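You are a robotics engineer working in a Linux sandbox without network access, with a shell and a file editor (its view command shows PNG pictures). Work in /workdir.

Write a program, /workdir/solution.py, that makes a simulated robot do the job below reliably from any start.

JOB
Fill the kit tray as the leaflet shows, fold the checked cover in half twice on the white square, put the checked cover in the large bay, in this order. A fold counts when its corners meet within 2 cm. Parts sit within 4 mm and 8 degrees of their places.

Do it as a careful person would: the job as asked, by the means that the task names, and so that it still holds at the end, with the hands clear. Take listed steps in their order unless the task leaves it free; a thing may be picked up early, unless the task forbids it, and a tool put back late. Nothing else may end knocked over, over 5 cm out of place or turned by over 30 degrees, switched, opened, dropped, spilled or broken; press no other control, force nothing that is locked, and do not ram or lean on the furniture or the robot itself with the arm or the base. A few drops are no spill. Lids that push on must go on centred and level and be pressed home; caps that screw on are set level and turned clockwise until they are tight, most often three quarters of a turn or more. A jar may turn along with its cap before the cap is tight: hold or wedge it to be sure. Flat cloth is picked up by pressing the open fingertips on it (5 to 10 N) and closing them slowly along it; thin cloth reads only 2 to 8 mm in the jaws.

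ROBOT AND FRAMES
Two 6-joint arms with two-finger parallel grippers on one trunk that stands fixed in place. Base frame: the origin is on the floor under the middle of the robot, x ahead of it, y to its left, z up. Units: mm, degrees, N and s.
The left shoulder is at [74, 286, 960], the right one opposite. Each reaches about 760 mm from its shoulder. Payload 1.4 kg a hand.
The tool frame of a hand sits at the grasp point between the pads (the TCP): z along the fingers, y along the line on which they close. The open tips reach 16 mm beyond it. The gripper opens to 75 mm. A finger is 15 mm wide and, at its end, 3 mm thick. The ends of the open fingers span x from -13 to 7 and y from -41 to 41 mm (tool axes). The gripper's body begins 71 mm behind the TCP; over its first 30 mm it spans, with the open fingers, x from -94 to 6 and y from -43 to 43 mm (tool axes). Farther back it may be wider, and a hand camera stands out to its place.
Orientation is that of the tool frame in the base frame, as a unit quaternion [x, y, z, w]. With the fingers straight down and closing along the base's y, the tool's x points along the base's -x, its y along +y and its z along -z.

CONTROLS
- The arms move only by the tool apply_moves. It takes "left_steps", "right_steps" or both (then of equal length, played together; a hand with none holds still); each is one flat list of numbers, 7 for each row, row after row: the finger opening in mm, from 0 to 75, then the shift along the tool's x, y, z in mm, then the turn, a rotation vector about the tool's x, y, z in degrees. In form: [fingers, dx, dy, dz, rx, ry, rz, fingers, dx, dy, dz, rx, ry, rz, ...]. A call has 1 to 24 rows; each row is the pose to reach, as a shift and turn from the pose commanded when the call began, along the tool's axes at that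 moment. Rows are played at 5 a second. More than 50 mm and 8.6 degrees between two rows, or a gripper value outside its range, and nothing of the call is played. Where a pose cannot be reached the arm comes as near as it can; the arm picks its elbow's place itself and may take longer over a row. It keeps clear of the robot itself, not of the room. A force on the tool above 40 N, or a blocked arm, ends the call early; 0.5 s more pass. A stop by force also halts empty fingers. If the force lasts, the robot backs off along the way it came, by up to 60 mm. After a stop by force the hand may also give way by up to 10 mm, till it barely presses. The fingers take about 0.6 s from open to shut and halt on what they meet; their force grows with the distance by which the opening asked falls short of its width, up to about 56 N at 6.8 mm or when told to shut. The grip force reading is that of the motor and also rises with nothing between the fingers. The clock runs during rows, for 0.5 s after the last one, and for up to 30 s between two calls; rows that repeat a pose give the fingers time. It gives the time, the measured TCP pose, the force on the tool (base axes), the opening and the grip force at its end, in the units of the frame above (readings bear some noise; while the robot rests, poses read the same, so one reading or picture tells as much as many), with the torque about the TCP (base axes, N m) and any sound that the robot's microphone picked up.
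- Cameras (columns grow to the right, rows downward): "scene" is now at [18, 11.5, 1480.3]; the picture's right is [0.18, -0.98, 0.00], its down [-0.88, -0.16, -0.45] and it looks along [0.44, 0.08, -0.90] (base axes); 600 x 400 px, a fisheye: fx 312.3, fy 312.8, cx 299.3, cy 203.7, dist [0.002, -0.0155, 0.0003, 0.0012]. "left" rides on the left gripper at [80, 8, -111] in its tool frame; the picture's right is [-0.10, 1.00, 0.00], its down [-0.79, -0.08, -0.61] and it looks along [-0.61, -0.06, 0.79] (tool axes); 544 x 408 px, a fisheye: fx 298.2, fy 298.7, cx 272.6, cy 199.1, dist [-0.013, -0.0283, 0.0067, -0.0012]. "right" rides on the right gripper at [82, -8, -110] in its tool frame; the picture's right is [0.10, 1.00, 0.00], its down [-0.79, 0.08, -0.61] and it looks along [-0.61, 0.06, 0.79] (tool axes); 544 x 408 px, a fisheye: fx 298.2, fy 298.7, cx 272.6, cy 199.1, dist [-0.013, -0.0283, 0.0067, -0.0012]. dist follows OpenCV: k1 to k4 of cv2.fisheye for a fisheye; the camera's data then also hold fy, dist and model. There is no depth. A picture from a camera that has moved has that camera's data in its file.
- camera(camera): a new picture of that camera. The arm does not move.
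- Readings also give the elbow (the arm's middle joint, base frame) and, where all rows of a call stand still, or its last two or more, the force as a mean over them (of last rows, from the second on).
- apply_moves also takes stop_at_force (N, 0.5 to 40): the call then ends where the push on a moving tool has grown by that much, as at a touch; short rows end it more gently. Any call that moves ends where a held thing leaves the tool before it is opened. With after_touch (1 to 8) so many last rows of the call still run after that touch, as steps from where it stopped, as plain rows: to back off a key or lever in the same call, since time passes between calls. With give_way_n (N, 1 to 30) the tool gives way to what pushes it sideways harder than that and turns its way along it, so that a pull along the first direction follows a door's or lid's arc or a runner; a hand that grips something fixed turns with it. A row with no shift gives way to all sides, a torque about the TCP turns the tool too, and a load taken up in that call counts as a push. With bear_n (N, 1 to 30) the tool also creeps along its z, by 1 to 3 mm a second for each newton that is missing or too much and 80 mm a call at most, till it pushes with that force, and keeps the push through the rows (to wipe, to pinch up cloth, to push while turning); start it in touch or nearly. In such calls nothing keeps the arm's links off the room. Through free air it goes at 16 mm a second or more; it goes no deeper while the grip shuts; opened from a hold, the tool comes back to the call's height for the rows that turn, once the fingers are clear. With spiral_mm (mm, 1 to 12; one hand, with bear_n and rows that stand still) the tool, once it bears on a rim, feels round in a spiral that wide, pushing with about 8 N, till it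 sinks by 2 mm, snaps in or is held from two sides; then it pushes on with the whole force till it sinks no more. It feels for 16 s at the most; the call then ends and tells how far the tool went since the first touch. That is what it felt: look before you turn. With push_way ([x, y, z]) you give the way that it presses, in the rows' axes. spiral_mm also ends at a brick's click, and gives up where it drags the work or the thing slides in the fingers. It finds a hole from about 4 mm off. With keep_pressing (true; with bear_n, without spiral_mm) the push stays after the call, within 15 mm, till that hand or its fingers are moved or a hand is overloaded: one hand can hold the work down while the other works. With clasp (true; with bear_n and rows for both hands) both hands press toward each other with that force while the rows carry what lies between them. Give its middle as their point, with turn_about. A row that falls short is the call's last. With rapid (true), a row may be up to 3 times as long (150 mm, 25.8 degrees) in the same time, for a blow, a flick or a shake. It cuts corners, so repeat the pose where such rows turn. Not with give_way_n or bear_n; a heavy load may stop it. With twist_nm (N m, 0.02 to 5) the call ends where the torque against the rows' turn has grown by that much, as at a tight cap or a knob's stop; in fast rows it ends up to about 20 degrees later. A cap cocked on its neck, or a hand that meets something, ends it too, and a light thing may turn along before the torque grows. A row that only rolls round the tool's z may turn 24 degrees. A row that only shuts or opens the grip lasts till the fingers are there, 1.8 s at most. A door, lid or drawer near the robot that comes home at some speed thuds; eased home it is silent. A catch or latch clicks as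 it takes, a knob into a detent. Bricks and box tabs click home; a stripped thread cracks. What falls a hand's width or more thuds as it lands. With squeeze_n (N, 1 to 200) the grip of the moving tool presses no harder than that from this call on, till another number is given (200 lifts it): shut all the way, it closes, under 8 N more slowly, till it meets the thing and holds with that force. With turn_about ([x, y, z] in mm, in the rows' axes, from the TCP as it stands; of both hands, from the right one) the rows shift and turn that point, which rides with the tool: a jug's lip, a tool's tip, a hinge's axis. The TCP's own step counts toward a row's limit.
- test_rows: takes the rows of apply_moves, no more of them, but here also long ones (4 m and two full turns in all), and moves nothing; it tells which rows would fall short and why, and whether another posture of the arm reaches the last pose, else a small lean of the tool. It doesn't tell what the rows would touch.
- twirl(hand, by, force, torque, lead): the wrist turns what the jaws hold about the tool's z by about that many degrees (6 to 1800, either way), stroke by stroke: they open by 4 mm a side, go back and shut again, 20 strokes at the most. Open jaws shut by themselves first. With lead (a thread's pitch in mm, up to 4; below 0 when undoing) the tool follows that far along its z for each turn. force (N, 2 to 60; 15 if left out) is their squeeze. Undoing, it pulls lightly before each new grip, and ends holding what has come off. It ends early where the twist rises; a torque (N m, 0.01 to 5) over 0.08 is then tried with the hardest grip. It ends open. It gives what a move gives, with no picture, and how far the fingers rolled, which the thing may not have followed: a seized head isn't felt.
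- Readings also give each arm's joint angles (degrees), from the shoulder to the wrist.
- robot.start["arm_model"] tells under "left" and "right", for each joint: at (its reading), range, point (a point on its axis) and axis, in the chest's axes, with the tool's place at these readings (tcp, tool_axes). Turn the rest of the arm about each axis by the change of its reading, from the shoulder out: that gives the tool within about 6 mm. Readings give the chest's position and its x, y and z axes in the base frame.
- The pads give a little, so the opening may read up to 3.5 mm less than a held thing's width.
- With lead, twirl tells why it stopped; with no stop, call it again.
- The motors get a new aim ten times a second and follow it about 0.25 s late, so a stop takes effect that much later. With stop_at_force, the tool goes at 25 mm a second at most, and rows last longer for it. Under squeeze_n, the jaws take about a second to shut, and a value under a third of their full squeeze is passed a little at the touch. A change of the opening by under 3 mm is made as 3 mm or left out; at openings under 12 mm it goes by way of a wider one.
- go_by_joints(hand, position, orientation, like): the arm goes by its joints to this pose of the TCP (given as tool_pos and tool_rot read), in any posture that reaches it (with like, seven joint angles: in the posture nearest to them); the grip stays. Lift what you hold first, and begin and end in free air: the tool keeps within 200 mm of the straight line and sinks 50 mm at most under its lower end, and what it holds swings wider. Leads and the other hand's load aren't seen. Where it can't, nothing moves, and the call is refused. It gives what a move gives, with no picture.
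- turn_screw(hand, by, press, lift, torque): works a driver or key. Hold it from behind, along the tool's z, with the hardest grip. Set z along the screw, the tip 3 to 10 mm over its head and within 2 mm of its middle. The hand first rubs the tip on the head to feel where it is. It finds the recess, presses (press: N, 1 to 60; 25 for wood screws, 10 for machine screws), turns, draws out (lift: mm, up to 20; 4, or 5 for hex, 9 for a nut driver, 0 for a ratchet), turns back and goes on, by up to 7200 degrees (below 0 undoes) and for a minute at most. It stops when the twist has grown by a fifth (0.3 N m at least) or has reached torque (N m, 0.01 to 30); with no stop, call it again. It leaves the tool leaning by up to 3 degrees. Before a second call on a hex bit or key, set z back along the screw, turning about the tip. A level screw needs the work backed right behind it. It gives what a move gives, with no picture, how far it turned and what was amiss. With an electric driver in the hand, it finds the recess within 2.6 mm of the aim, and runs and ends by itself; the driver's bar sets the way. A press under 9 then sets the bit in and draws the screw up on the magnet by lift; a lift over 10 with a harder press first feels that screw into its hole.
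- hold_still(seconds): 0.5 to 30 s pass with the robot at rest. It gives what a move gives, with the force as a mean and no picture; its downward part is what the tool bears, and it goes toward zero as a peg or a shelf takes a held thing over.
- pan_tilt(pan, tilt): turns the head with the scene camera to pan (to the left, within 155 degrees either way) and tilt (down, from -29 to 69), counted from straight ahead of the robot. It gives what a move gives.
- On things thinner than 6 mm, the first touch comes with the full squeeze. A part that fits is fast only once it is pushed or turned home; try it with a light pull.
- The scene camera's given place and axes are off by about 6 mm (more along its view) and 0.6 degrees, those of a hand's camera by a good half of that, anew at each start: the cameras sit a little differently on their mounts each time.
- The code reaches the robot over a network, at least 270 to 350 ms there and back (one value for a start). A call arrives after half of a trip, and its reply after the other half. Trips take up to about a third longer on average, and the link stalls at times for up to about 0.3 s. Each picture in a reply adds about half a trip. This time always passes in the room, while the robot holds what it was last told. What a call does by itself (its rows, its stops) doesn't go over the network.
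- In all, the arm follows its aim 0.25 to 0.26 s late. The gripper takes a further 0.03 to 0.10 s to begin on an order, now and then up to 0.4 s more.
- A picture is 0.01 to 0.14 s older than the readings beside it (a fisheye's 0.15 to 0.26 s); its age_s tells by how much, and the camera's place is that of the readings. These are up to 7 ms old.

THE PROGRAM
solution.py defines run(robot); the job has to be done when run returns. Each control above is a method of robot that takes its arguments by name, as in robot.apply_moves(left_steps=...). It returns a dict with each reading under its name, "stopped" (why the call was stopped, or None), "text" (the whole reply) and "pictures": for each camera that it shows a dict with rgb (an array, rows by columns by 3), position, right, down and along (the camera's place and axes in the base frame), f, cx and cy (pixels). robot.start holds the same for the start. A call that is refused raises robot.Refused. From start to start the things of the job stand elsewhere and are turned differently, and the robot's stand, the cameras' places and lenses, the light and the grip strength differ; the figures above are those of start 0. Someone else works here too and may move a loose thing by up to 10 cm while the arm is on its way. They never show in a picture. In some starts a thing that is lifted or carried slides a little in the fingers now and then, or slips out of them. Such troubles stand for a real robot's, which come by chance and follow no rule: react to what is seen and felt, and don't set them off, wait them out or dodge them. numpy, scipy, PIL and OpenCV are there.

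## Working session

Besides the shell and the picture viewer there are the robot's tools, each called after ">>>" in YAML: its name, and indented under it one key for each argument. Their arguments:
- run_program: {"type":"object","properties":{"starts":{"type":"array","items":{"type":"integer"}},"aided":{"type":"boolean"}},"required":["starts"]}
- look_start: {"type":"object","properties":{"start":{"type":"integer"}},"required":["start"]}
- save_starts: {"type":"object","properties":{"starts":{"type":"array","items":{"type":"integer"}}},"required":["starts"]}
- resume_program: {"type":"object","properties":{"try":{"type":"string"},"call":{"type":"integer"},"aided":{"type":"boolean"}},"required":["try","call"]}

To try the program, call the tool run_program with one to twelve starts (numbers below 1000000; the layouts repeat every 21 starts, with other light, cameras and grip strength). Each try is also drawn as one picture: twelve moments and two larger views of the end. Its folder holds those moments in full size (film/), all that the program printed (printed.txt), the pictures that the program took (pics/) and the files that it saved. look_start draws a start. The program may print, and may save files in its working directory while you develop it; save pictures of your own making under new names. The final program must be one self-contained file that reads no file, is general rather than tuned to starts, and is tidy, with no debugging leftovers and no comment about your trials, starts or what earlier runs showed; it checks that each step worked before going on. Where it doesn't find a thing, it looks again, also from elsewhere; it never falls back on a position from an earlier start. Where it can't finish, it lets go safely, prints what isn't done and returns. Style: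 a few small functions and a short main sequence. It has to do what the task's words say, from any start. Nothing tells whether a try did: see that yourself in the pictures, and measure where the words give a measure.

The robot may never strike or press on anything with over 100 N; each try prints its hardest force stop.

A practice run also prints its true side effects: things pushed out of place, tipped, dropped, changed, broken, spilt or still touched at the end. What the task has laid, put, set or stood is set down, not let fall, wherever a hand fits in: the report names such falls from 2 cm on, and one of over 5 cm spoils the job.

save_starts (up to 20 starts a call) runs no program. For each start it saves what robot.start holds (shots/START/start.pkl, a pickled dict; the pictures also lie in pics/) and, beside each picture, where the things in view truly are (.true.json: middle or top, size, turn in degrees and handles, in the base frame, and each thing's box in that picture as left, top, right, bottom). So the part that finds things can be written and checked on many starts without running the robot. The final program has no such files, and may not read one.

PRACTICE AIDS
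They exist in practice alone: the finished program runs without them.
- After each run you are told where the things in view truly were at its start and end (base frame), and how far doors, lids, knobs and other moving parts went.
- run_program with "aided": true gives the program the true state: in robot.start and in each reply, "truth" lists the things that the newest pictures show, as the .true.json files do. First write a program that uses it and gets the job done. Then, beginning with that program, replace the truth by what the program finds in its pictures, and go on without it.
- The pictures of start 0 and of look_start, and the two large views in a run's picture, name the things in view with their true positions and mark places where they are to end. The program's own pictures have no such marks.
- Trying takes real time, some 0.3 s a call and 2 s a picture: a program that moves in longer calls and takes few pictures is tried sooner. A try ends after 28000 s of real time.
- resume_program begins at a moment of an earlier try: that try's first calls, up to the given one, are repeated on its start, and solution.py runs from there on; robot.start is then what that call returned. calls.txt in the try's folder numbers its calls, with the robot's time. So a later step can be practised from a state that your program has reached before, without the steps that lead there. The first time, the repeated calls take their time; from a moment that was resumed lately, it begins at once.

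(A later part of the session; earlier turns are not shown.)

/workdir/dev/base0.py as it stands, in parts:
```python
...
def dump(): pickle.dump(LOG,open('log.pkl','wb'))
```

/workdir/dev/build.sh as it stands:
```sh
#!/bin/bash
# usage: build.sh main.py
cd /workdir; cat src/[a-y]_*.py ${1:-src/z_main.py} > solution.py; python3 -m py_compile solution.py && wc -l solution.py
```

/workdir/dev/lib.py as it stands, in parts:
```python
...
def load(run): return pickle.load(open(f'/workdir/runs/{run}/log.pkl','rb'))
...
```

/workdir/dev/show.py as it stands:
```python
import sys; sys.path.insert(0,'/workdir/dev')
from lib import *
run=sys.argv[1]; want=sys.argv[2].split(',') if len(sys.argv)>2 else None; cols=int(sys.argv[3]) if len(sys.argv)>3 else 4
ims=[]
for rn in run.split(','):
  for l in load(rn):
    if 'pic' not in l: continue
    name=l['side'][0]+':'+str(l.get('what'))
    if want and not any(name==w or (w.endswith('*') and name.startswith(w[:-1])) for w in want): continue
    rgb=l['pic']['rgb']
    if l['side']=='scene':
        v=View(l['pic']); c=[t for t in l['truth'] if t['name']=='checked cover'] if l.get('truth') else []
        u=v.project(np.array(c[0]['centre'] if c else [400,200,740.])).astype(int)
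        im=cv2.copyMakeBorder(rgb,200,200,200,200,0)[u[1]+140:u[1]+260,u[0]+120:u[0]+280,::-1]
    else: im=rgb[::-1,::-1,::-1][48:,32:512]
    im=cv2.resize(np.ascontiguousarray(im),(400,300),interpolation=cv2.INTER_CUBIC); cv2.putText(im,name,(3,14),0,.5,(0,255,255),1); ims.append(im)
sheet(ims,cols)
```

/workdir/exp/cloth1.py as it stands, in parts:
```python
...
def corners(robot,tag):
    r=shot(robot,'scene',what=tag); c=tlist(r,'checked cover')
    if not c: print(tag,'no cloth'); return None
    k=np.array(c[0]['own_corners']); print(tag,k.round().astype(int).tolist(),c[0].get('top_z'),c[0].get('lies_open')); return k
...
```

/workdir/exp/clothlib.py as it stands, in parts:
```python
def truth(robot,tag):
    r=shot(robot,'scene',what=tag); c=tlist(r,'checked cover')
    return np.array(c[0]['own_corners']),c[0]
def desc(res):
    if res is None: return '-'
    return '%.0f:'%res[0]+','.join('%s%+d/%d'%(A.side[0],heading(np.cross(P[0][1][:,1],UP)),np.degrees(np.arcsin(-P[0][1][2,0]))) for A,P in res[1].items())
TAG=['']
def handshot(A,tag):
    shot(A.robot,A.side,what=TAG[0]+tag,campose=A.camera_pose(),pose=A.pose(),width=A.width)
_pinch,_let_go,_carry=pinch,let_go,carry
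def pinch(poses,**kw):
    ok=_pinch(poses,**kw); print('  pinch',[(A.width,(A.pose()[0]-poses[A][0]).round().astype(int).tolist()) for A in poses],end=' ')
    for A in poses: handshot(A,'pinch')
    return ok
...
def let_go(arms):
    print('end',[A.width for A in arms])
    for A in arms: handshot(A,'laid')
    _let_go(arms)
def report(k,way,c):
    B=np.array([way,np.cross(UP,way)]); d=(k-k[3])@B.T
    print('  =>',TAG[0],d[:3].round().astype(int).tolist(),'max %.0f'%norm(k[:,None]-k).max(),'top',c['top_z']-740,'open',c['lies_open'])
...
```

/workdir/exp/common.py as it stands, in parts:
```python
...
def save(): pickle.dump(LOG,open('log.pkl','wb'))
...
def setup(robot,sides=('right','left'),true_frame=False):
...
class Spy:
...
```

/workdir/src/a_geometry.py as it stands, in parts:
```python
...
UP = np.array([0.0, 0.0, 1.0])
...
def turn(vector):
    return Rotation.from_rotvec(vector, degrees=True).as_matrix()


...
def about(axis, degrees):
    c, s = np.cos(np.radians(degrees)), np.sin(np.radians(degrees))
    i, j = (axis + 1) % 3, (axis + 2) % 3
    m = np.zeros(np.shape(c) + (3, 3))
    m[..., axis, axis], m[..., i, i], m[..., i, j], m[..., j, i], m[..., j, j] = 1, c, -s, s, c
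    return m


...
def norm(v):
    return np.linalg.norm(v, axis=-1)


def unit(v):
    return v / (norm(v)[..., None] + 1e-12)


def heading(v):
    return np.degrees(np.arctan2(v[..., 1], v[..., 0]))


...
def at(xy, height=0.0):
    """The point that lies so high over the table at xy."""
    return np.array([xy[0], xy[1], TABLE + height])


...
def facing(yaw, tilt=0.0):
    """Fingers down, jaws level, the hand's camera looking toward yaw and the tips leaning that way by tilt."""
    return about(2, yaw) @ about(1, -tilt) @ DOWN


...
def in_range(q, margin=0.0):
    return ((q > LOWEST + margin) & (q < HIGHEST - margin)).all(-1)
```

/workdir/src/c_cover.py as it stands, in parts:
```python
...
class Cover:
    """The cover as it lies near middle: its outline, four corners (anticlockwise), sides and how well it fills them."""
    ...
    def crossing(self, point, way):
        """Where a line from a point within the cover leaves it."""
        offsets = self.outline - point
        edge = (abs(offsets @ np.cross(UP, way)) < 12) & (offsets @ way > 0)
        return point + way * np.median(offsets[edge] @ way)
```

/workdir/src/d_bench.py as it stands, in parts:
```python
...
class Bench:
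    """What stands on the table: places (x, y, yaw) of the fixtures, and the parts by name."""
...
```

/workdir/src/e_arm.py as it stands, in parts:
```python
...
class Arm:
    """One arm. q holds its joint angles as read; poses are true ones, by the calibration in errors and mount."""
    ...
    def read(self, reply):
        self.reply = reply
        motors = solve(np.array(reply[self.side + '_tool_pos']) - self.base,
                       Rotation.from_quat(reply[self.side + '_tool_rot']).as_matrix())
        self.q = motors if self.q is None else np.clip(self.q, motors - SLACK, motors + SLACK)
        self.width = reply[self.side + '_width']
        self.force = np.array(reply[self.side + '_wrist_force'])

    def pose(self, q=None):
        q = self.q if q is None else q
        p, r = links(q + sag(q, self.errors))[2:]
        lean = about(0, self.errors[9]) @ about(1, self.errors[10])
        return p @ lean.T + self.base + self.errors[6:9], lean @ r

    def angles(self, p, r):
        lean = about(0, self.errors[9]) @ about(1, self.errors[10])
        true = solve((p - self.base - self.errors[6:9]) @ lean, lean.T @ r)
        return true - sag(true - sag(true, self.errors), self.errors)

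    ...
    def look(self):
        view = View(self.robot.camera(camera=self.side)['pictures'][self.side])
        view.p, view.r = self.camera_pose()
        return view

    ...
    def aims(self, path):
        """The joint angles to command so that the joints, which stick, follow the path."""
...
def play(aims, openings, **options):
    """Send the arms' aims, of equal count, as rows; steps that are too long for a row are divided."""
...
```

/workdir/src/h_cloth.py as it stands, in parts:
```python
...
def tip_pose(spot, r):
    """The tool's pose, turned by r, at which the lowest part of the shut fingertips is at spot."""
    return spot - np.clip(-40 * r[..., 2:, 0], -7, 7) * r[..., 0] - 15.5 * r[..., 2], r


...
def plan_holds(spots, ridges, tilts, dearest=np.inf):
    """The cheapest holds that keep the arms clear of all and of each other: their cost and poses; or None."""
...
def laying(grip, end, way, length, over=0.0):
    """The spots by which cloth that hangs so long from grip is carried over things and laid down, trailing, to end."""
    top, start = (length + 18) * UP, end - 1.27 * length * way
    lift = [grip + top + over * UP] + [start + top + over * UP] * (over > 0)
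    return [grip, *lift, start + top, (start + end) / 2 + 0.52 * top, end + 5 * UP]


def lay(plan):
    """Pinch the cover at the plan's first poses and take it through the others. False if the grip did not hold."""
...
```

>>> run_program:
  starts: [0,2,14,16]
  aided: true

```text
start 0: the program crashed; ended at 279 s after 109 calls; force stops 0; side effects: none; picture: runs/021_start0/film.png
truly, at the start (base frame, mm): thread spool middle [560.0, -173.0, 768.0], turned -54.0 degrees; thread spool middle [661.0, -327.0, 768.0], turned 97.0 degrees; braid reel middle [413.0, -484.0, 760.0], turned 20.0 degrees; needle tube middle [553.0, -472.0, 769.0], turned 164.0 degrees; button tin middle [705.0, -253.0, 760.0], turned 84.0 degrees; pincushion middle [580.0, -78.0, 763.0], turned 54.0 degrees; checked cover middle [456.0, 142.0, 741.0], its own corners [[339.0, 331.0, 741.0], [270.0, 37.0, 742.0], [564.0, -39.0, 741.0], [633.0, 256.0, 741.0]], 100% lying open; white square top [435.0, 140.0, 740.0], turned -90.0 degrees; large bay top [375.0, -290.0, 745.0], turned -90.0 degrees; kit tray middle [375.0, -225.0, 758.0], turned -90.0 degrees
truly, at the end (base frame, mm): thread spool middle [560.0, -173.0, 768.0], turned -54.0 degrees; thread spool middle [661.0, -327.0, 768.0], turned 97.0 degrees; braid reel middle [413.0, -484.0, 760.0], turned 20.0 degrees; needle tube middle [553.0, -472.0, 769.0], turned 164.0 degrees; button tin middle [705.0, -253.0, 760.0], turned 84.0 degrees; pincushion middle [580.0, -78.0, 763.0], turned 54.0 degrees; checked cover middle [345.0, 122.0, 750.0], its own corners [[230.0, 157.0, 752.0], [312.0, 108.0, 741.0], [399.0, 254.0, 741.0], [398.0, 222.0, 743.0]], 38% lying open; white square top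 [435.0, 140.0, 740.0], turned -90.0 degrees; large bay top [375.0, -290.0, 745.0], turned -90.0 degrees; fabric roll middle [380.0, 905.0, 775.0], turned -90.0 degrees; fabric roll middle [455.0, 905.0, 775.0], turned -90.0 degrees
8:l-104/0,r+75/0 th 40  pinch [(2.2, [-1, 0, 0]), (2.2, [-1, 1, -1])] end [2.2, 2.2]
  => 1 [ 1. -7.] [-2. -5.] [149. 313.]
7:l+40/-24,r+40/39 way -50 w 146  pinch [(2.5, [2, -1, 1]), (1.9, [0, 1, 0])] end [2.5, 1.9]
  => 2 [[-59, -170], [32, -139], [-24, 21]] max 195 top 44.0 open 0.38
-Traceback (most recent call last):
  File "<frozen runpy>", line 203, in _run_module_as_main
  File "<frozen runpy>", line 88, in _run_code
  File "solution.py", line 1056, in run
    plan=plan_stowing(bench,cover,out-way); TAG[0]='3'; print(desc(plan),end=''); lay(plan[1])
                                                                                      ~~~~^^^
TypeError: 'NoneType' object is not subscriptable

start 2: the program ran to its end; ended at 303 s after 123 calls; force stops 0; side effects: none; picture: runs/021_start2/film.png
truly, at the start (base frame, mm): thread spool middle [500.0, -15.0, 768.0], turned 65.0 degrees; thread spool middle [560.0, -70.0, 768.0], turned -77.0 degrees; braid reel middle [584.0, 31.0, 760.0], turned 19.0 degrees; needle tube middle [577.0, 160.0, 769.0], turned 54.0 degrees; button tin middle [470.0, 76.0, 760.0], turned 22.0 degrees; pincushion middle [583.0, -137.0, 763.0], turned 15.0 degrees; checked cover middle [362.0, 318.0, 741.0], its own corners [[232.0, 498.0, 741.0], [184.0, 200.0, 742.0], [483.0, 145.0, 741.0], [531.0, 444.0, 741.0]], 100% lying open; white square top [385.0, 290.0, 740.0], turned -90.0 degrees; large bay top [325.0, -140.0, 745.0], turned -90.0 degrees; leaflet middle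 [738.0, 162.0, 873.0], turned -89.0 degrees; kit tray middle [325.0, -75.0, 758.0], turned -90.0 degrees
truly, at the end (base frame, mm): thread spool middle [500.0, -15.0, 768.0], turned 65.0 degrees; thread spool middle [560.0, -70.0, 768.0], turned -77.0 degrees; braid reel middle [584.0, 31.0, 760.0], turned 19.0 degrees; needle tube middle [577.0, 160.0, 769.0], turned 54.0 degrees; button tin middle [470.0, 76.0, 760.0], turned 22.0 degrees; pincushion middle [583.0, -137.0, 763.0], turned 15.0 degrees; checked cover middle [267.0, -78.0, 766.0], its own corners [[181.0, 98.0, 742.0], [216.0, -126.0, 771.0], [374.0, -203.0, 746.0], [264.0, -32.0, 757.0]], 34% lying open; white square top [385.0, 290.0, 740.0], turned -90.0 degrees; large bay top [325.0, -140.0, 745.0], turned -90.0 degrees
21:l-75/-14,r+104/20 th 40  pinch [(2.4, [1, -1, 0]), (2.4, [-1, 2, -3])] end [2.6, 2.4]
  => 1 [ 24. -17.] [ 16. -18.] [152. 315.]
11:l+62/-24,r+62/39 way 128 w 147  pinch [(1.9, [2, -2, 0]), (0.0, [3, 0, -2])] end [1.9, 0.0]
  => 2 [[34, 45], [-269, 43], [-260, 9]] max 303 top 24.0 open 0.53
0:l+65/0  pinch [(1.9, [-2, 0, -1])] end [1.9]
  => 3 [[-83, 130], [-48, -94], [110, -171]] max 358 top 56.0 open 0.34

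start 14: the program ran to its end; ended at 313 s after 122 calls; force stops 0; side effects: none; picture: runs/021_start14/film.png
truly, at the start (base frame, mm): thread spool middle [512.0, -164.0, 768.0], turned 8.0 degrees; thread spool middle [484.0, -247.0, 768.0], turned -179.0 degrees; braid reel middle [485.0, -346.0, 760.0], turned 19.0 degrees; needle tube middle [562.0, 44.0, 769.0], turned 70.0 degrees; button tin middle [489.0, -38.0, 760.0], turned 89.0 degrees; pincushion middle [632.0, -165.0, 763.0], turned -41.0 degrees; checked cover middle [362.0, 239.0, 741.0], its own corners [[199.0, 389.0, 741.0], [212.0, 87.0, 742.0], [516.0, 95.0, 741.0], [502.0, 397.0, 741.0]], 100% lying open; white square top [385.0, 240.0, 740.0], turned -90.0 degrees; large bay top [325.0, -190.0, 745.0], turned -90.0 degrees; kit tray middle [325.0, -125.0, 758.0], turned -90.0 degrees
truly, at the end (base frame, mm): thread spool middle [512.0, -164.0, 768.0], turned 8.0 degrees; thread spool middle [484.0, -247.0, 768.0], turned -179.0 degrees; braid reel middle [485.0, -346.0, 760.0], turned 19.0 degrees; needle tube middle [562.0, 44.0, 769.0], turned 70.0 degrees; button tin middle [489.0, -38.0, 760.0], turned 89.0 degrees; pincushion middle [632.0, -165.0, 763.0], turned -41.0 degrees; checked cover middle [285.0, -153.0, 761.0], its own corners [[321.0, -2.0, 746.0], [355.0, -241.0, 746.0], [375.0, -250.0, 746.0], [213.0, -62.0, 774.0]], 36% lying open; white square top [385.0, 240.0, 740.0], turned -90.0 degrees; large bay top [325.0, -190.0, 745.0], turned -90.0 degrees
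13:l-64/-14,r+91/0 th 40  pinch [(2.3, [0, -1, 2]), (2.6, [-1, 0, -2])] end [2.3, 2.3]
  => 1 [ 14. -12.] [  0. -11.] [160. 311.]
9:l+40/-24,r+64/39 way 130 w 156  pinch [(2.0, [2, -1, 0]), (0.0, [2, 5, -1])] end [2.0, 0.0]
  => 2 [[28, 27], [-272, 0], [-274, -7]] max 303 top 18.0 open 0.53
0:l+68/0  pinch [(3.3, [-2, 0, -1])] end [3.0]
  => 3 [[108, 60], [142, -179], [162, -188]] max 254 top 42.0 open 0.36

start 16: the program crashed; ended at 204 s after 84 calls; force stops 0; side effects: none; picture: runs/021_start16/film.png
truly, at the start (base frame, mm): thread spool middle [468.0, -37.0, 768.0], turned -177.0 degrees; thread spool middle [509.0, -231.0, 768.0], turned 2.0 degrees; braid reel middle [520.0, -125.0, 760.0], turned 38.0 degrees; needle tube middle [456.0, -121.0, 769.0], turned -6.0 degrees; button tin middle [607.0, -194.0, 760.0], turned -27.0 degrees; pincushion middle [562.0, -27.0, 763.0], turned -43.0 degrees; checked cover middle [371.0, 209.0, 741.0], its own corners [[185.0, 329.0, 741.0], [249.0, 34.0, 742.0], [547.0, 93.0, 741.0], [482.0, 389.0, 741.0]], 100% lying open; white square top [385.0, 190.0, 740.0], turned -90.0 degrees; large bay top [325.0, -240.0, 745.0], turned -90.0 degrees; kit tray middle [325.0, -175.0, 758.0], turned -90.0 degrees
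truly, at the end (base frame, mm): thread spool middle [459.0, -239.0, 757.0], turned 137.0 degrees; thread spool middle [472.0, -301.0, 768.0], turned -117.0 degrees; braid reel middle [478.0, -379.0, 760.0], turned -3.0 degrees; needle tube middle [456.0, -121.0, 769.0], turned -6.0 degrees; button tin middle [607.0, -194.0, 760.0], turned -27.0 degrees; pincushion middle [578.0, -67.0, 763.0], turned 34.0 degrees; checked cover middle [496.0, -42.0, 747.0], its own corners [[492.0, 125.0, 741.0], [568.0, -114.0, 741.0], [556.0, -77.0, 753.0], [495.0, 124.0, 742.0]], 43% lying open; white square top [385.0, 190.0, 740.0], turned -90.0 degrees; large bay top [325.0, -240.0, 745.0], turned -90.0 degrees; fabric roll middle [405.0, 955.0, 775.0], turned -90.0 degrees
10:l-78/-14,r+101/0 th 40## 65 run>lay>pinch>pinch>play stopped in row 4 (right hand): the held thing left the tool; the commanded pose is now the []
  pinch [(2.4, [-2, -1, 1]), (2.1, [-2, 0, -1])] end [2.4, 1.9]
## 78 run>lay>let_go>let_go>play  ['left hand out of reach, approached as far as the arm can: row 1 (row 1: the arm would meet the other arm; short by 8.0 mm and 1.0 degrees)']
  => 1 [ 2. -3.] [15. 36.] [147. 322.]
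Traceback (most recent call last):
  File "solution.py", line 1053, in run
    far,near=crease(cover,out); plan=plan_second_fold(bench,far,near); way=plan[2]
                                                                           ~~~~^^^
TypeError: 'NoneType' object is not subscriptable
```

```bash
cd /workdir; python3 dev/show.py 021_start0,021_start2,021_start14 's:1done,l:2pinch,r:2pinch,l:2hang,r:2hang,l:2laid,s:2done' 5; python3 -c "
import cv2; im=cv2.imread('m.png'); cv2.imwrite('m.png',cv2.resize(im,None,fx=.8,fy=.8,interpolation=cv2.INTER_AREA))"
```

```text
(no output)
```

View /workdir/m.png

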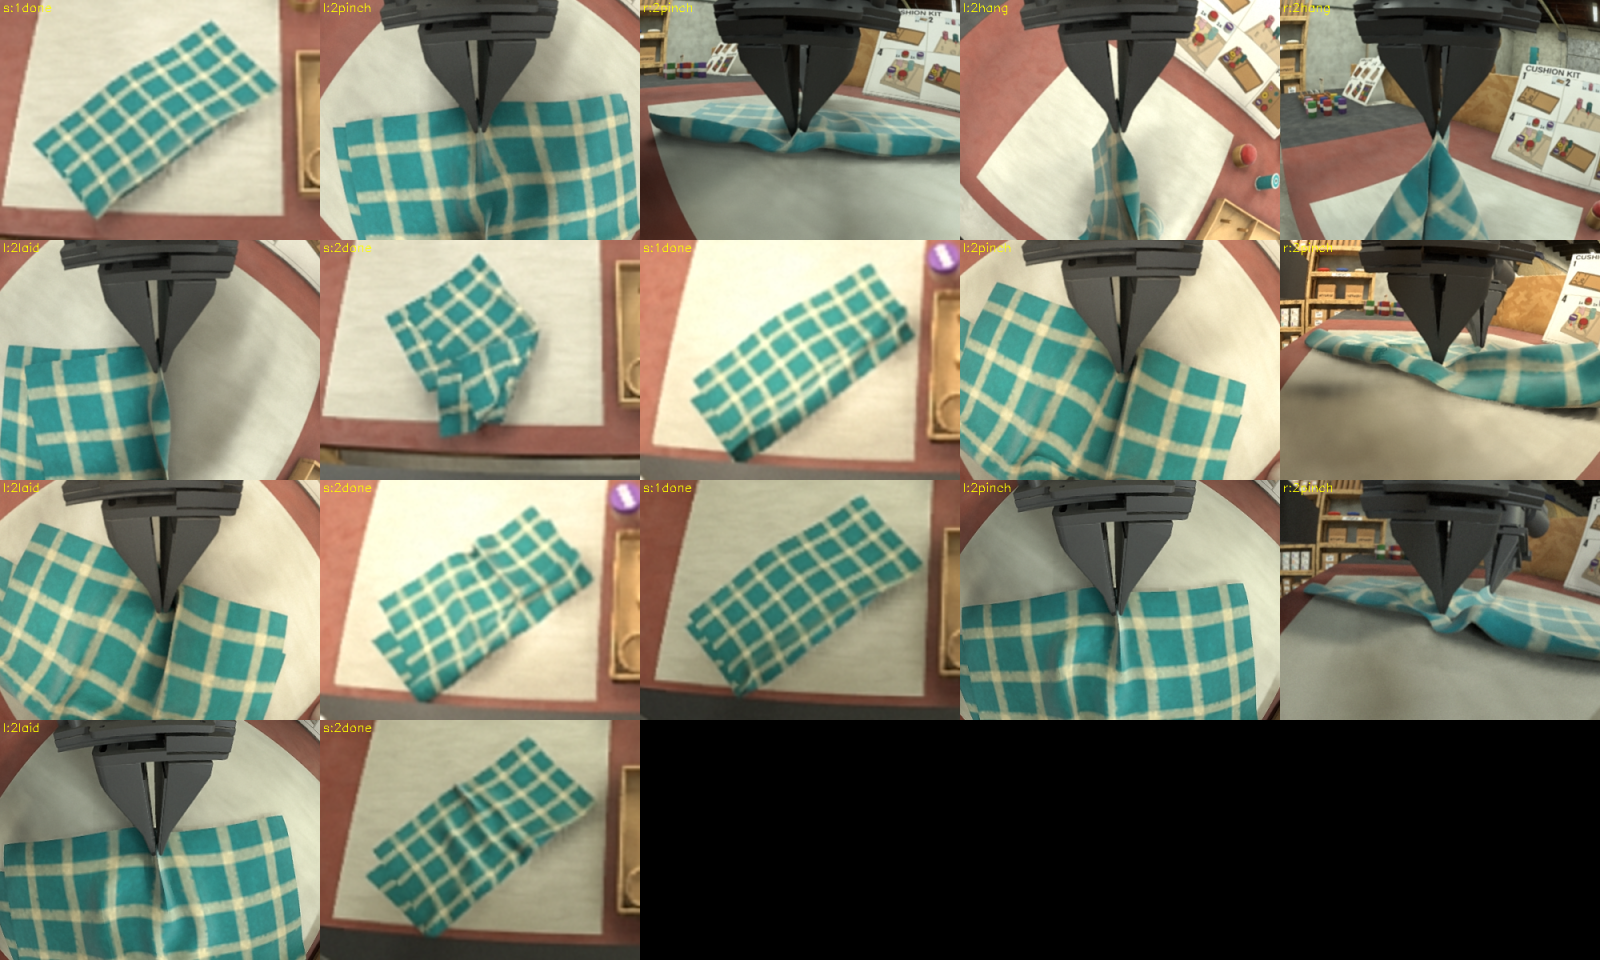

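```bash
cd /workdir; cat >> exp/common.py <<'E'
def save_state(robot,bench,name,**extra):
    robot.hold_still(seconds=.5)
    S=dict(bench={k:v for k,v in bench.__dict__.items() if k not in('robot','arms')},arms=[{k:v for k,v in A.__dict__.items() if k not in('robot','bench','reply')} for A in bench.arms],extra=extra)
    pickle.dump(S,open(f'state_{name}.pkl','wb')); print('state',name,'at call',robot.n)
def load_state(robot,run,name):
    S=pickle.load(open(f'/workdir/runs/{run}/state_{name}.pkl','rb'))
    bench=Bench(robot); bench.__dict__.update(S['bench'])
    for d in S['arms']:
        A=Arm.__new__(Arm); A.__dict__.update(d); A.robot,A.bench=robot,bench; A.read(robot.start); bench.arms.append(A)
    return bench,S['extra']
E
cat > exp/cloth5.py <<'E'
def run(robot):
  try:
    robot=Spy(robot)
    bench,arms,r,T,x=setup(robot); L,R=arms['left'],arms['right']
    cover=Cover(bench.look(),bench.square); save_state(robot,bench,'flat',T=T)
    a,b,c,d=max((np.roll(cover.corners,k,0) for k in range(4)),key=lambda k:(k[1]-k[0])[0])
    ahead=unit(b-a+c-d); ridge,middle=np.cross(UP,ahead),cover.corners.mean(0)+ahead
    grips={A:cover.crossing(middle,s*ridge)-14*s*ridge for A,s in((L,1),(R,-1))}; span=norm(grips[L]-grips[R])
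    out=np.array([1.,0,0]); m=at(bench.square)+[-45,-10,0]
    plan=plan_holds({A:laying(grips[A],m+[-68,s*span/2,0],-out,150) for A,s in((L,1),(R,-1))},[heading(ridge)]*2+[90]*3,dict(left=(0,),right=(0,)))
    TAG[0]='1'; print(desc(plan),end=''); lay(plan[1])
    cover=Cover(bench.look(),bench.square); k,c=truth(robot,'1done'); B=np.array([-out,np.cross(UP,-out)])
    print('  => 1',((k[0]-k[3])@B.T).round(),((k[1]-k[2])@B.T).round(),cover.sides.round())
    save_state(robot,bench,'strip',T=T)
  finally: save()
E
cat exp/common.py exp/clothlib.py exp/cloth5.py > /tmp/m.py; dev/build.sh /tmp/m.py
```

```text
1067 solution.py
```

>>> run_program:
  starts: [1,9]
  aided: true

```text
start 1: the program ran to its end; ended at 214 s after 85 calls; force stops 0; side effects: none; picture: runs/022_start1/film.png
truly, at the start (base frame, mm): thread spool middle [525.0, -154.0, 768.0], turned -146.0 degrees; thread spool middle [674.0, -300.0, 768.0], turned -95.0 degrees; braid reel middle [589.0, -328.0, 760.0], turned -99.0 degrees; needle tube middle [514.0, -433.0, 769.0], turned -73.0 degrees; button tin middle [587.0, -66.0, 760.0], turned 68.0 degrees; pincushion middle [568.0, -243.0, 763.0], turned 92.0 degrees; checked cover middle [466.0, 197.0, 741.0], its own corners [[303.0, 347.0, 741.0], [316.0, 45.0, 742.0], [620.0, 53.0, 741.0], [606.0, 355.0, 741.0]], 100% lying open; white square top [435.0, 190.0, 740.0], turned -90.0 degrees; large bay top [375.0, -240.0, 745.0], turned -90.0 degrees; kit tray middle [375.0, -175.0, 758.0], turned -90.0 degrees
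truly, at the end (base frame, mm): thread spool middle [525.0, -154.0, 768.0], turned -146.0 degrees; thread spool middle [674.0, -300.0, 768.0], turned -95.0 degrees; braid reel middle [589.0, -328.0, 760.0], turned -99.0 degrees; needle tube middle [514.0, -433.0, 769.0], turned -73.0 degrees; button tin middle [587.0, -66.0, 760.0], turned 68.0 degrees; pincushion middle [568.0, -243.0, 763.0], turned 92.0 degrees; checked cover middle [387.0, 182.0, 742.0], its own corners [[453.0, 341.0, 741.0], [464.0, 38.0, 741.0], [463.0, 33.0, 742.0], [452.0, 336.0, 743.0]], 53% lying open; white square top [435.0, 190.0, 740.0], turned -90.0 degrees; large bay top [375.0, -240.0, 745.0], turned -90.0 degrees; fabric roll middle [380.0, 955.0, 775.0], turned -90.0 degrees
state flat at call 54
1:l+91/0,r+91/12## 66 run>lay>pinch>pinch>play stopped in row 8 (right hand): the held thing left the tool; the commanded pose is now the []
  pinch [(2.2, [0, -2, 1]), (1.9, [1, 1, -2])] end [2.2, 1.9]
  => 1 [-1. -5.] [-1. -5.] [148. 309.]
state strip at call 85

start 9: the program ran to its end; ended at 194 s after 84 calls; force stops 0; side effects: none; picture: runs/022_start9/film.png
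truly, at the start (base frame, mm): thread spool middle [698.0, -395.0, 768.0], turned 22.0 degrees; thread spool middle [553.0, -143.0, 768.0], turned -168.0 degrees; braid reel middle [395.0, -449.0, 760.0], turned -39.0 degrees; needle tube middle [520.0, -239.0, 769.0], turned -92.0 degrees; button tin middle [634.0, 46.0, 760.0], turned 123.0 degrees; pincushion middle [612.0, -322.0, 763.0], turned -173.0 degrees; checked cover middle [429.0, 167.0, 741.0], its own corners [[261.0, 311.0, 741.0], [285.0, 10.0, 742.0], [588.0, 28.0, 741.0], [564.0, 330.0, 741.0]], 100% lying open; white square top [435.0, 140.0, 740.0], turned -90.0 degrees; large bay top [375.0, -290.0, 745.0], turned -90.0 degrees; kit tray middle [375.0, -225.0, 758.0], turned -90.0 degrees
truly, at the end (base frame, mm): thread spool middle [698.0, -395.0, 768.0], turned 22.0 degrees; thread spool middle [553.0, -143.0, 768.0], turned -168.0 degrees; braid reel middle [395.0, -449.0, 760.0], turned -39.0 degrees; needle tube middle [520.0, -239.0, 769.0], turned -92.0 degrees; button tin middle [634.0, 46.0, 760.0], turned 123.0 degrees; pincushion middle [612.0, -322.0, 763.0], turned -173.0 degrees; checked cover middle [383.0, 133.0, 743.0], its own corners [[455.0, 281.0, 741.0], [414.0, -20.0, 741.0], [472.0, -11.0, 741.0], [450.0, 290.0, 743.0]], 53% lying open; white square top [435.0, 140.0, 740.0], turned -90.0 degrees; large bay top [375.0, -290.0, 745.0], turned -90.0 degrees; fabric roll middle [380.0, 905.0, 775.0], turned -90.0 degrees; fabric roll middle [455.0, 905.0, 775.0], turned -90.0 degrees; fabric roll middle [380.0, 980.0, 775.0], turned -90.0 degrees
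state flat at call 51
1:l+93/0,r+93/0## 64 run>lay>pinch>pinch>play stopped in row 7 (right hand): the held thing left the tool; the commanded pose is now the []
  pinch [(2.2, [0, -3, 2]), (2.2, [0, 2, 0])] end [2.2, 2.2]
  => 1 [-5.  9.] [58.  9.] [160. 303.]
state strip at call 84
```

```bash
cd /workdir; cat >> exp/clothlib.py <<'E'
def pose_for(A,spot,yaw,tilt=0):
    for t in range(tilt,50,4):
        P=tip_pose(spot,facing(yaw,t))
        if in_range(A.angles(*P),4): return P
    print('unreachable',A.side,spot,yaw); return P
def probe(A,spot,yaw,tag,lift=40,tilt=0,**kw):
    TAG[0]=tag; P=pose_for(A,spot,yaw,tilt); print(tag,end='')
    pinch({A:P},**kw); _carry({A:(P[0]+UP*lift,P[1])},10); handshot(A,'lift')
    _carry({A:(P[0]+UP*5,P[1])},10); print('end',A.width); _let_go([A])
E
cat > exp/g1.py <<'E'
def run(robot):
  try:
    robot=Spy(robot); bench,ex=load_state(robot,'022_start1','strip'); L,R=bench.arms; X=np.array([1.,0,0]); Y=np.array([0,1.,0])
    for tag,dy,w,off in (('a',110,40,14),('b',0,40,14),('c',-110,40,14)):
        cover=Cover(bench.look(),bench.square)
        probe(L,cover.crossing(cover.middle+dy*Y,X)-off*X,90 if dy>0 else -90,tag,opening=w)
    cover=Cover(bench.look(),bench.square); k,c=truth(robot,'mid'); print(k[0]-k[3],k[1]-k[2])
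    probe(L,cover.crossing(cover.middle,Y)-14*Y,0,'d',opening=40)
    cover=Cover(bench.look(),bench.square)
    probe(R,cover.crossing(cover.middle,-Y)+14*Y,0,'e',opening=40)
    cover=Cover(bench.look(),bench.square)
    probe(R,cover.crossing(cover.middle,-X)+10*X,90,'f',opening=40)
    bench.look(); k,c=truth(robot,'end'); print(k[0]-k[3],k[1]-k[2])
  finally: save()
E
cat exp/common.py exp/clothlib.py exp/g1.py > /tmp/m.py; dev/build.sh /tmp/m.py; tail -2 runs/022_start1/calls.txt
```

```text
1075 solution.py
84 212.3 s camera
85 213.8 s hold_still
```

>>> resume_program:
  try: "022_start1"
  call: 85
  aided: true

```text
start 1: the program ran to its end; ended at 440 s after 90 calls; force stops 0; side effects: none; picture: runs/023_start1/film.png
truly, at the start (base frame, mm): thread spool middle [525.0, -154.0, 768.0], turned -146.0 degrees; thread spool middle [674.0, -300.0, 768.0], turned -95.0 degrees; braid reel middle [589.0, -328.0, 760.0], turned -99.0 degrees; needle tube middle [514.0, -433.0, 769.0], turned -73.0 degrees; button tin middle [587.0, -66.0, 760.0], turned 68.0 degrees; pincushion middle [568.0, -243.0, 763.0], turned 92.0 degrees; checked cover middle [466.0, 197.0, 741.0], its own corners [[303.0, 347.0, 741.0], [316.0, 45.0, 742.0], [620.0, 53.0, 741.0], [606.0, 355.0, 741.0]], 100% lying open; white square top [435.0, 190.0, 740.0], turned -90.0 degrees; large bay top [375.0, -240.0, 745.0], turned -90.0 degrees; kit tray middle [375.0, -175.0, 758.0], turned -90.0 degrees
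truly, at the end (base frame, mm): thread spool middle [525.0, -154.0, 768.0], turned -146.0 degrees; thread spool middle [674.0, -300.0, 768.0], turned -95.0 degrees; braid reel middle [589.0, -328.0, 760.0], turned -99.0 degrees; needle tube middle [514.0, -433.0, 769.0], turned -73.0 degrees; button tin middle [587.0, -66.0, 760.0], turned 68.0 degrees; pincushion middle [568.0, -243.0, 763.0], turned 92.0 degrees; checked cover middle [390.0, 183.0, 744.0], its own corners [[441.0, 344.0, 742.0], [457.0, 43.0, 741.0], [455.0, 33.0, 742.0], [454.0, 330.0, 742.0]], 49% lying open; white square top [435.0, 190.0, 740.0], turned -90.0 degrees; large bay top [375.0, -240.0, 745.0], turned -90.0 degrees; fabric roll middle [380.0, 955.0, 775.0], turned -90.0 degrees
a  pinch [(2.2, [-2, -1, 2])] end 2.2
b## 22 run>probe>pinch>pinch>play stopped in row 7 (left hand): the held thing left the tool; the commanded pose is now the  []
  pinch [(2.2, [-4, 1, 2])] end 2.2
c  pinch [(2.2, [-2, 3, 1])] end 2.2
[-14.   9.  -2.] [ 2. -2. -2.]
d  pinch [(7.4, [-1, -5, 1])] end 7.0
e  pinch [(8.9, [-10, 7, -3])] end 7.8
f  pinch [(8.5, [-2, 4, -4])] end 1.9
[-13.  14.   0.] [ 2. 10. -1.]
```

```bash
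cd /workdir; python3 dev/show.py 023_start1 'l:apinch,l:alift,l:bhover,l:blift,l:dhover,l:dpinch,l:dlift,r:epinch,r:elift,r:fpinch,r:flift,s:end' 4
```

```text
(no output)
```

View /workdir/m.png

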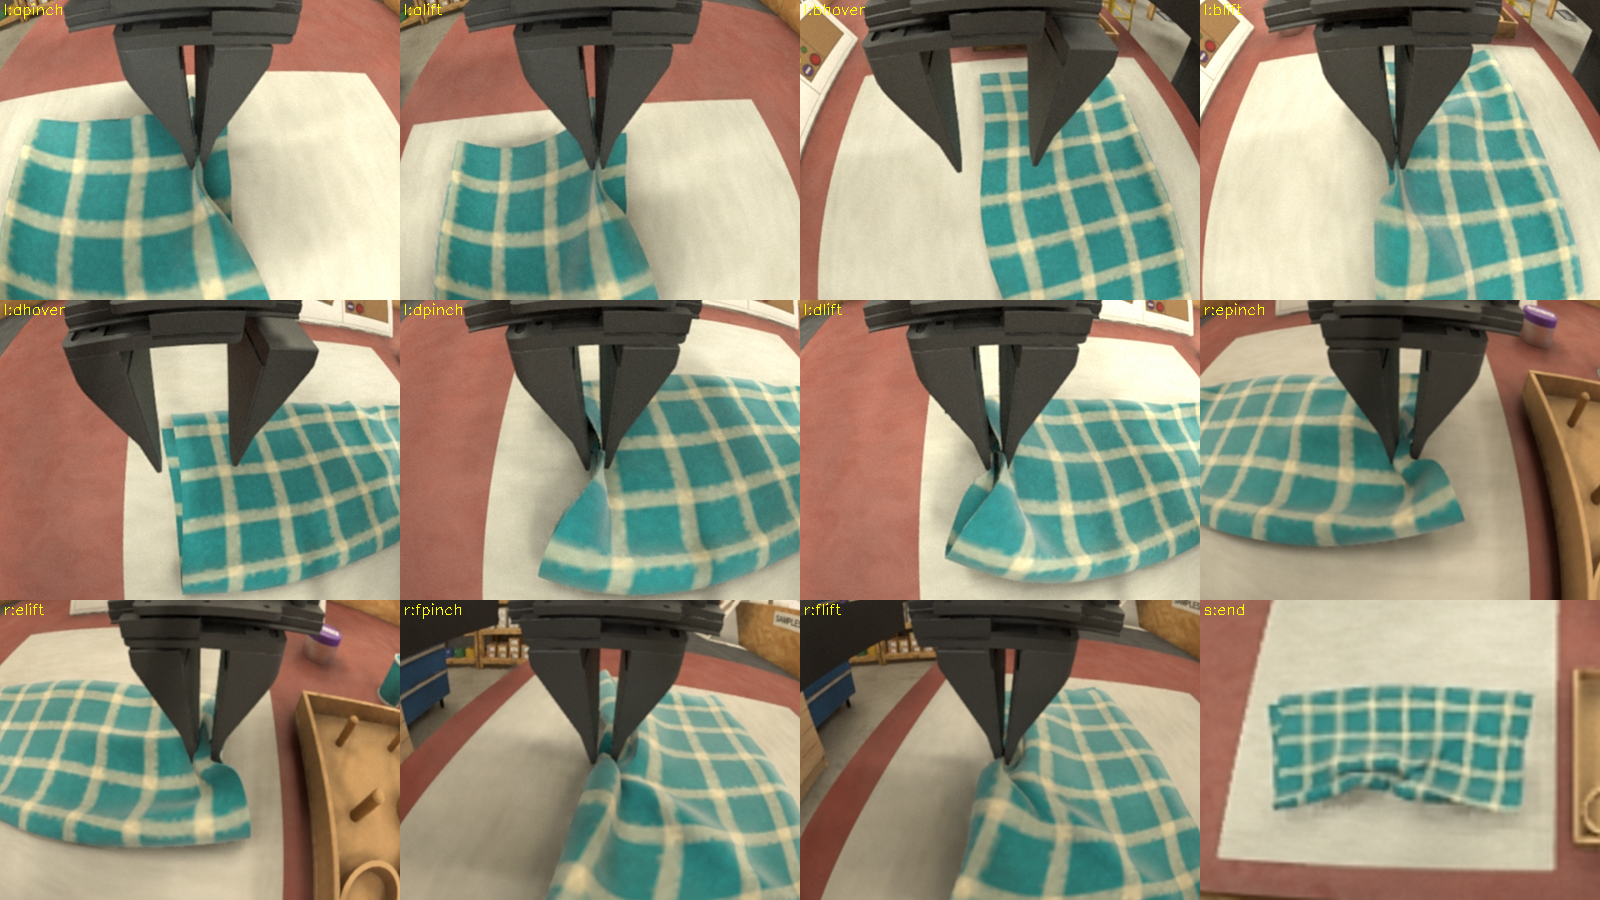

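```bash
cd /workdir; cat >> exp/clothlib.py <<'E'
def lean_pose(A,spot,r):
    way=heading(spot-A.base)
    for lean in range(0,50,2):
        P=tip_pose(spot,about(2,way)@about(1,-lean)@about(2,-way)@r)
        if in_range(A.angles(*P),4): break
    return P
def path(A,poses,rest=1,opening=None):
    a=A.aims([A.angles(*P) for P in poses]); return play({A:a+a[-1:]*rest},{A:opening})
def ends(cover,out):
    "corners: (open-left, open-right, tube-left, tube-right)"
    k=sorted(cover.corners,key=lambda c:c@out); w=np.cross(UP,out)
    return sorted(k[2:],key=lambda c:-c@w)+sorted(k[:2],key=lambda c:-c@w)
E
cat > exp/g2.py <<'E'
def run(robot):
  try:
    robot=Spy(robot); bench,ex=load_state(robot,'022_start1','strip'); L,R=bench.arms; X=np.array([1.,0,0]); Y=np.array([0,1.,0])
    cover=Cover(bench.look(),bench.square); ol,o_r,tl,tr=ends(cover,X); way=unit(o_r-ol); inn=np.cross(way,UP); inn*=-np.sign(inn@X)
    d=60; g=ol+d*inn; g=cover.crossing(g+40*way,-way)+14*way; e=o_r+d*inn-30*way; yaw=heading(inn)+180
    TAG[0]='2'; pinch({L:pose_for(L,g,yaw)}); r=facing(yaw)
    prof=np.array([(0,0),(0.04,25),(0.15,62),(0.3,95),(0.5,110),(0.7,92),(0.85,58),(0.95,28),(1,12)])
    P=lambda t: lean_pose(L,g+(e-g)*t+UP*np.interp(t,*prof.T),r)
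    for a,b,tag in((0,.3,'a'),(.3,.6,'b'),(.6,.85,'c'),(.85,1,'d')):
        path(L,[P(t) for t in np.linspace(a,b,10)[1:]]); handshot(L,tag); truth(robot,'2'+tag)
    let_go([L]); handshot(L,'left')
    bench.look(); k,c=truth(robot,'2done'); report(k,way,c)
  finally: save()
E
cat exp/common.py exp/clothlib.py exp/g2.py > /tmp/m.py; dev/build.sh /tmp/m.py
```

```text
1086 solution.py
```

>>> resume_program:
  try: "022_start1"
  call: 85
  aided: true

```text
start 1: the program ran to its end; ended at 258 s after 27 calls; force stops 0; side effects: none; picture: runs/024_start1/film.png
truly, at the start (base frame, mm): thread spool middle [525.0, -154.0, 768.0], turned -146.0 degrees; thread spool middle [674.0, -300.0, 768.0], turned -95.0 degrees; braid reel middle [589.0, -328.0, 760.0], turned -99.0 degrees; needle tube middle [514.0, -433.0, 769.0], turned -73.0 degrees; button tin middle [587.0, -66.0, 760.0], turned 68.0 degrees; pincushion middle [568.0, -243.0, 763.0], turned 92.0 degrees; checked cover middle [466.0, 197.0, 741.0], its own corners [[303.0, 347.0, 741.0], [316.0, 45.0, 742.0], [620.0, 53.0, 741.0], [606.0, 355.0, 741.0]], 100% lying open; white square top [435.0, 190.0, 740.0], turned -90.0 degrees; large bay top [375.0, -240.0, 745.0], turned -90.0 degrees; kit tray middle [375.0, -175.0, 758.0], turned -90.0 degrees
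truly, at the end (base frame, mm): thread spool middle [525.0, -154.0, 768.0], turned -146.0 degrees; thread spool middle [674.0, -300.0, 768.0], turned -95.0 degrees; braid reel middle [589.0, -328.0, 760.0], turned -99.0 degrees; needle tube middle [514.0, -433.0, 769.0], turned -73.0 degrees; button tin middle [587.0, -66.0, 760.0], turned 68.0 degrees; pincushion middle [568.0, -243.0, 763.0], turned 92.0 degrees; checked cover middle [392.0, 111.0, 747.0], its own corners [[453.0, 36.0, 759.0], [464.0, 47.0, 741.0], [463.0, 43.0, 742.0], [453.0, 27.0, 749.0]], 26% lying open; white square top [435.0, 190.0, 740.0], turned -90.0 degrees; large bay top [375.0, -240.0, 745.0], turned -90.0 degrees; fabric roll middle [380.0, 955.0, 775.0], turned -90.0 degrees
  pinch [(4.8, [1, -6, 2])] end [4.8]
  => 2 [[-9, 0], [-20, 12], [-16, 10]] max 24 top 36.0 open 0.26
```

```bash
cd /workdir; python3 dev/show.py 024_start1 'l:2pinch,l:2a,l:2b,l:2c,l:2d,l:2left,s:2b,s:2done' 4
```

```text
(no output)
```

View /workdir/m.png

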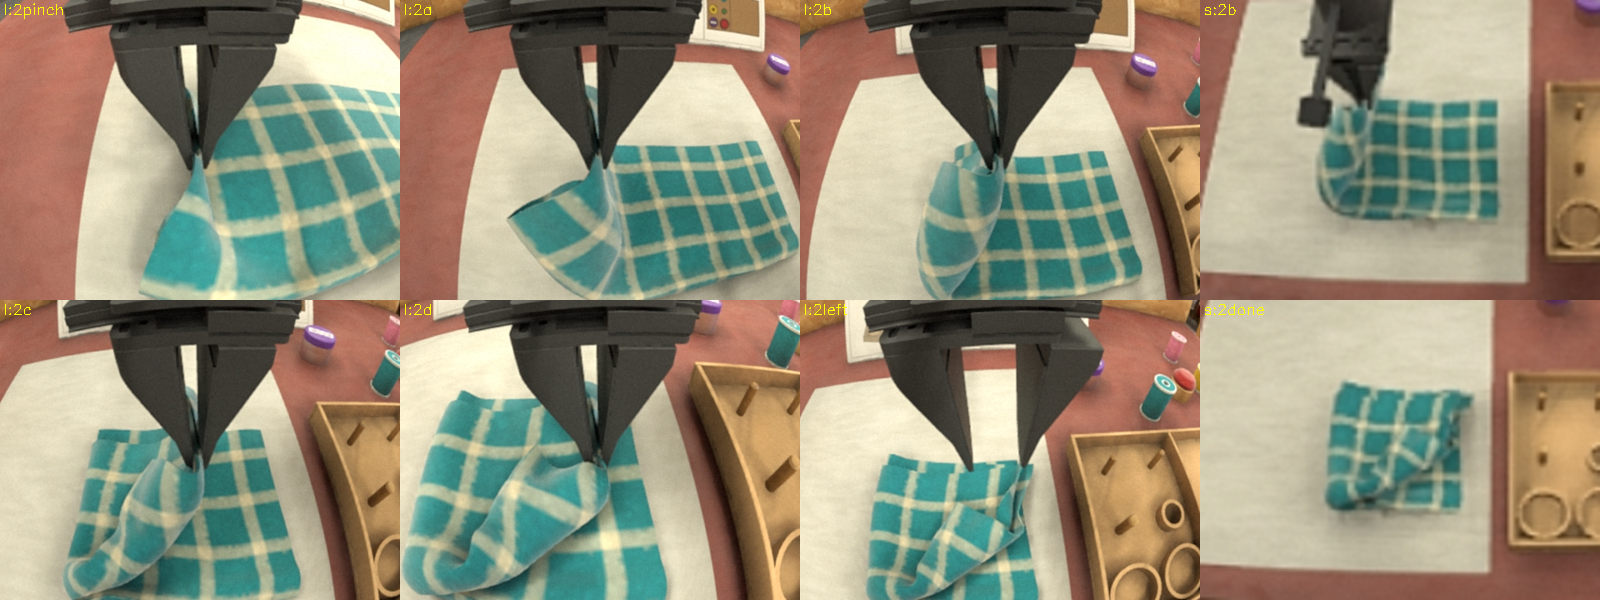

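```bash
cd /workdir; tail -8 runs/018_start6/printed.txt | cut -c1-200; python3 dev/show.py 018_start6 'l:pinch2,l:2hang,s:2hang,l:2laid,s:2laid,l:2left,s:folded2' 4
```

```text
folded [[403, 342, 1], [415, 40, 1], [418, 35, 2], [405, 335, 3]] 15.0 0.54
miss 7.54983443527075 5.916079783099616
left press [-0.1 -0.4  1.5] [ 1.2 -0.6 11.3]  shut 6.2 [-0.5  0.6  1.3] [-0.1 -0.5 14.1] 
2hang [[261, 255, 1], [338, 89, 1], [400, 212, 20], [338, 228, 24]] 183.0 0.18
2laid [[266, 264, 1], [345, 157, 1], [435, 232, 4], [420, 206, 6]] 42.0 0.26
2left [[263, 264, 1], [346, 157, 1], [439, 232, 2], [419, 209, 2]] 39.0 0.3
folded2 [[263, 264, 1], [346, 157, 1], [439, 232, 2], [419, 209, 2]] 39.0 0.3
miss 178.8882332631188
```

View /workdir/m.png

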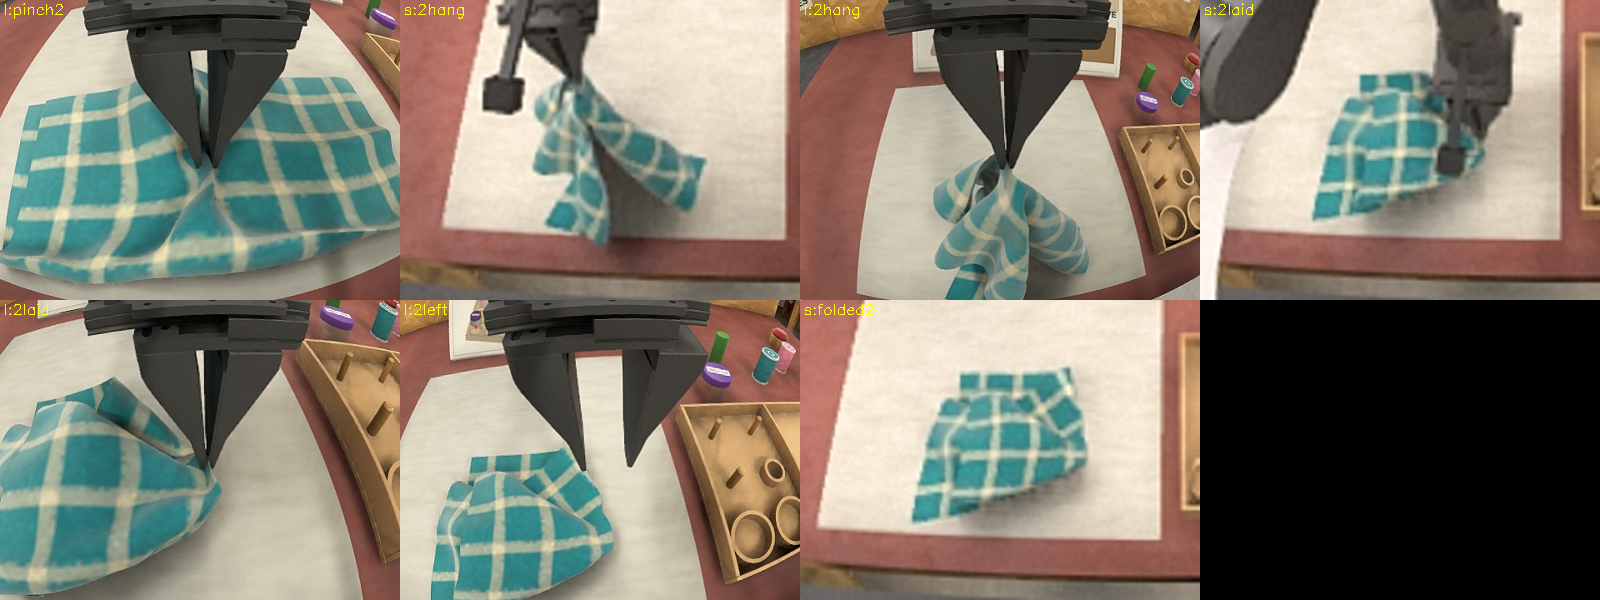

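```bash
cd /workdir; cat >> exp/clothlib.py <<'E'
def dipped(A,spot,yaw,outward,roll,tilt=0):
    for t in range(tilt,50,4):
        r=turn(np.cross(UP,outward)*roll)@facing(yaw,t); P=tip_pose(spot,r)
        if in_range(A.angles(*P),4): return P
    print('unreachable'); return P
def probe2(A,P,tag,lift=40,**kw):
    TAG[0]=tag; print(tag,end='')
    pinch({A:P},**kw); r=A.pose()[1]; print('level %.1f'%np.degrees(r[2,1]-P[1][2,1]),end=' '); _carry({A:(P[0]+UP*lift,P[1])},10); handshot(A,'lift')
    _carry({A:(P[0]+UP*5,P[1])},10); print('end',A.width); _let_go([A])
E
cat > exp/g1.py <<'E'
def run(robot):
  try:
    robot=Spy(robot); bench,ex=load_state(robot,'022_start1','strip'); L,R=bench.arms; X=np.array([1.,0,0]); Y=np.array([0,1.,0])
    for tag,dy,w,off,roll in (('a',120,40,12,4),('b',40,40,12,8),('c',-40,30,8,6),('d',-120,30,8,10)):
        cover=Cover(bench.look(),bench.square)
        probe2(L,dipped(L,cover.crossing(cover.middle+dy*Y,X)-off*X+UP,90 if dy>0 else -90,X,roll),tag,opening=w,force=9)
    bench.look(); k,c=truth(robot,'end'); print(k[0]-k[3],k[1]-k[2])
  finally: save()
E
cat exp/common.py exp/clothlib.py exp/g1.py > /tmp/m.py; dev/build.sh /tmp/m.py
```

```text
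1090 solution.py
```

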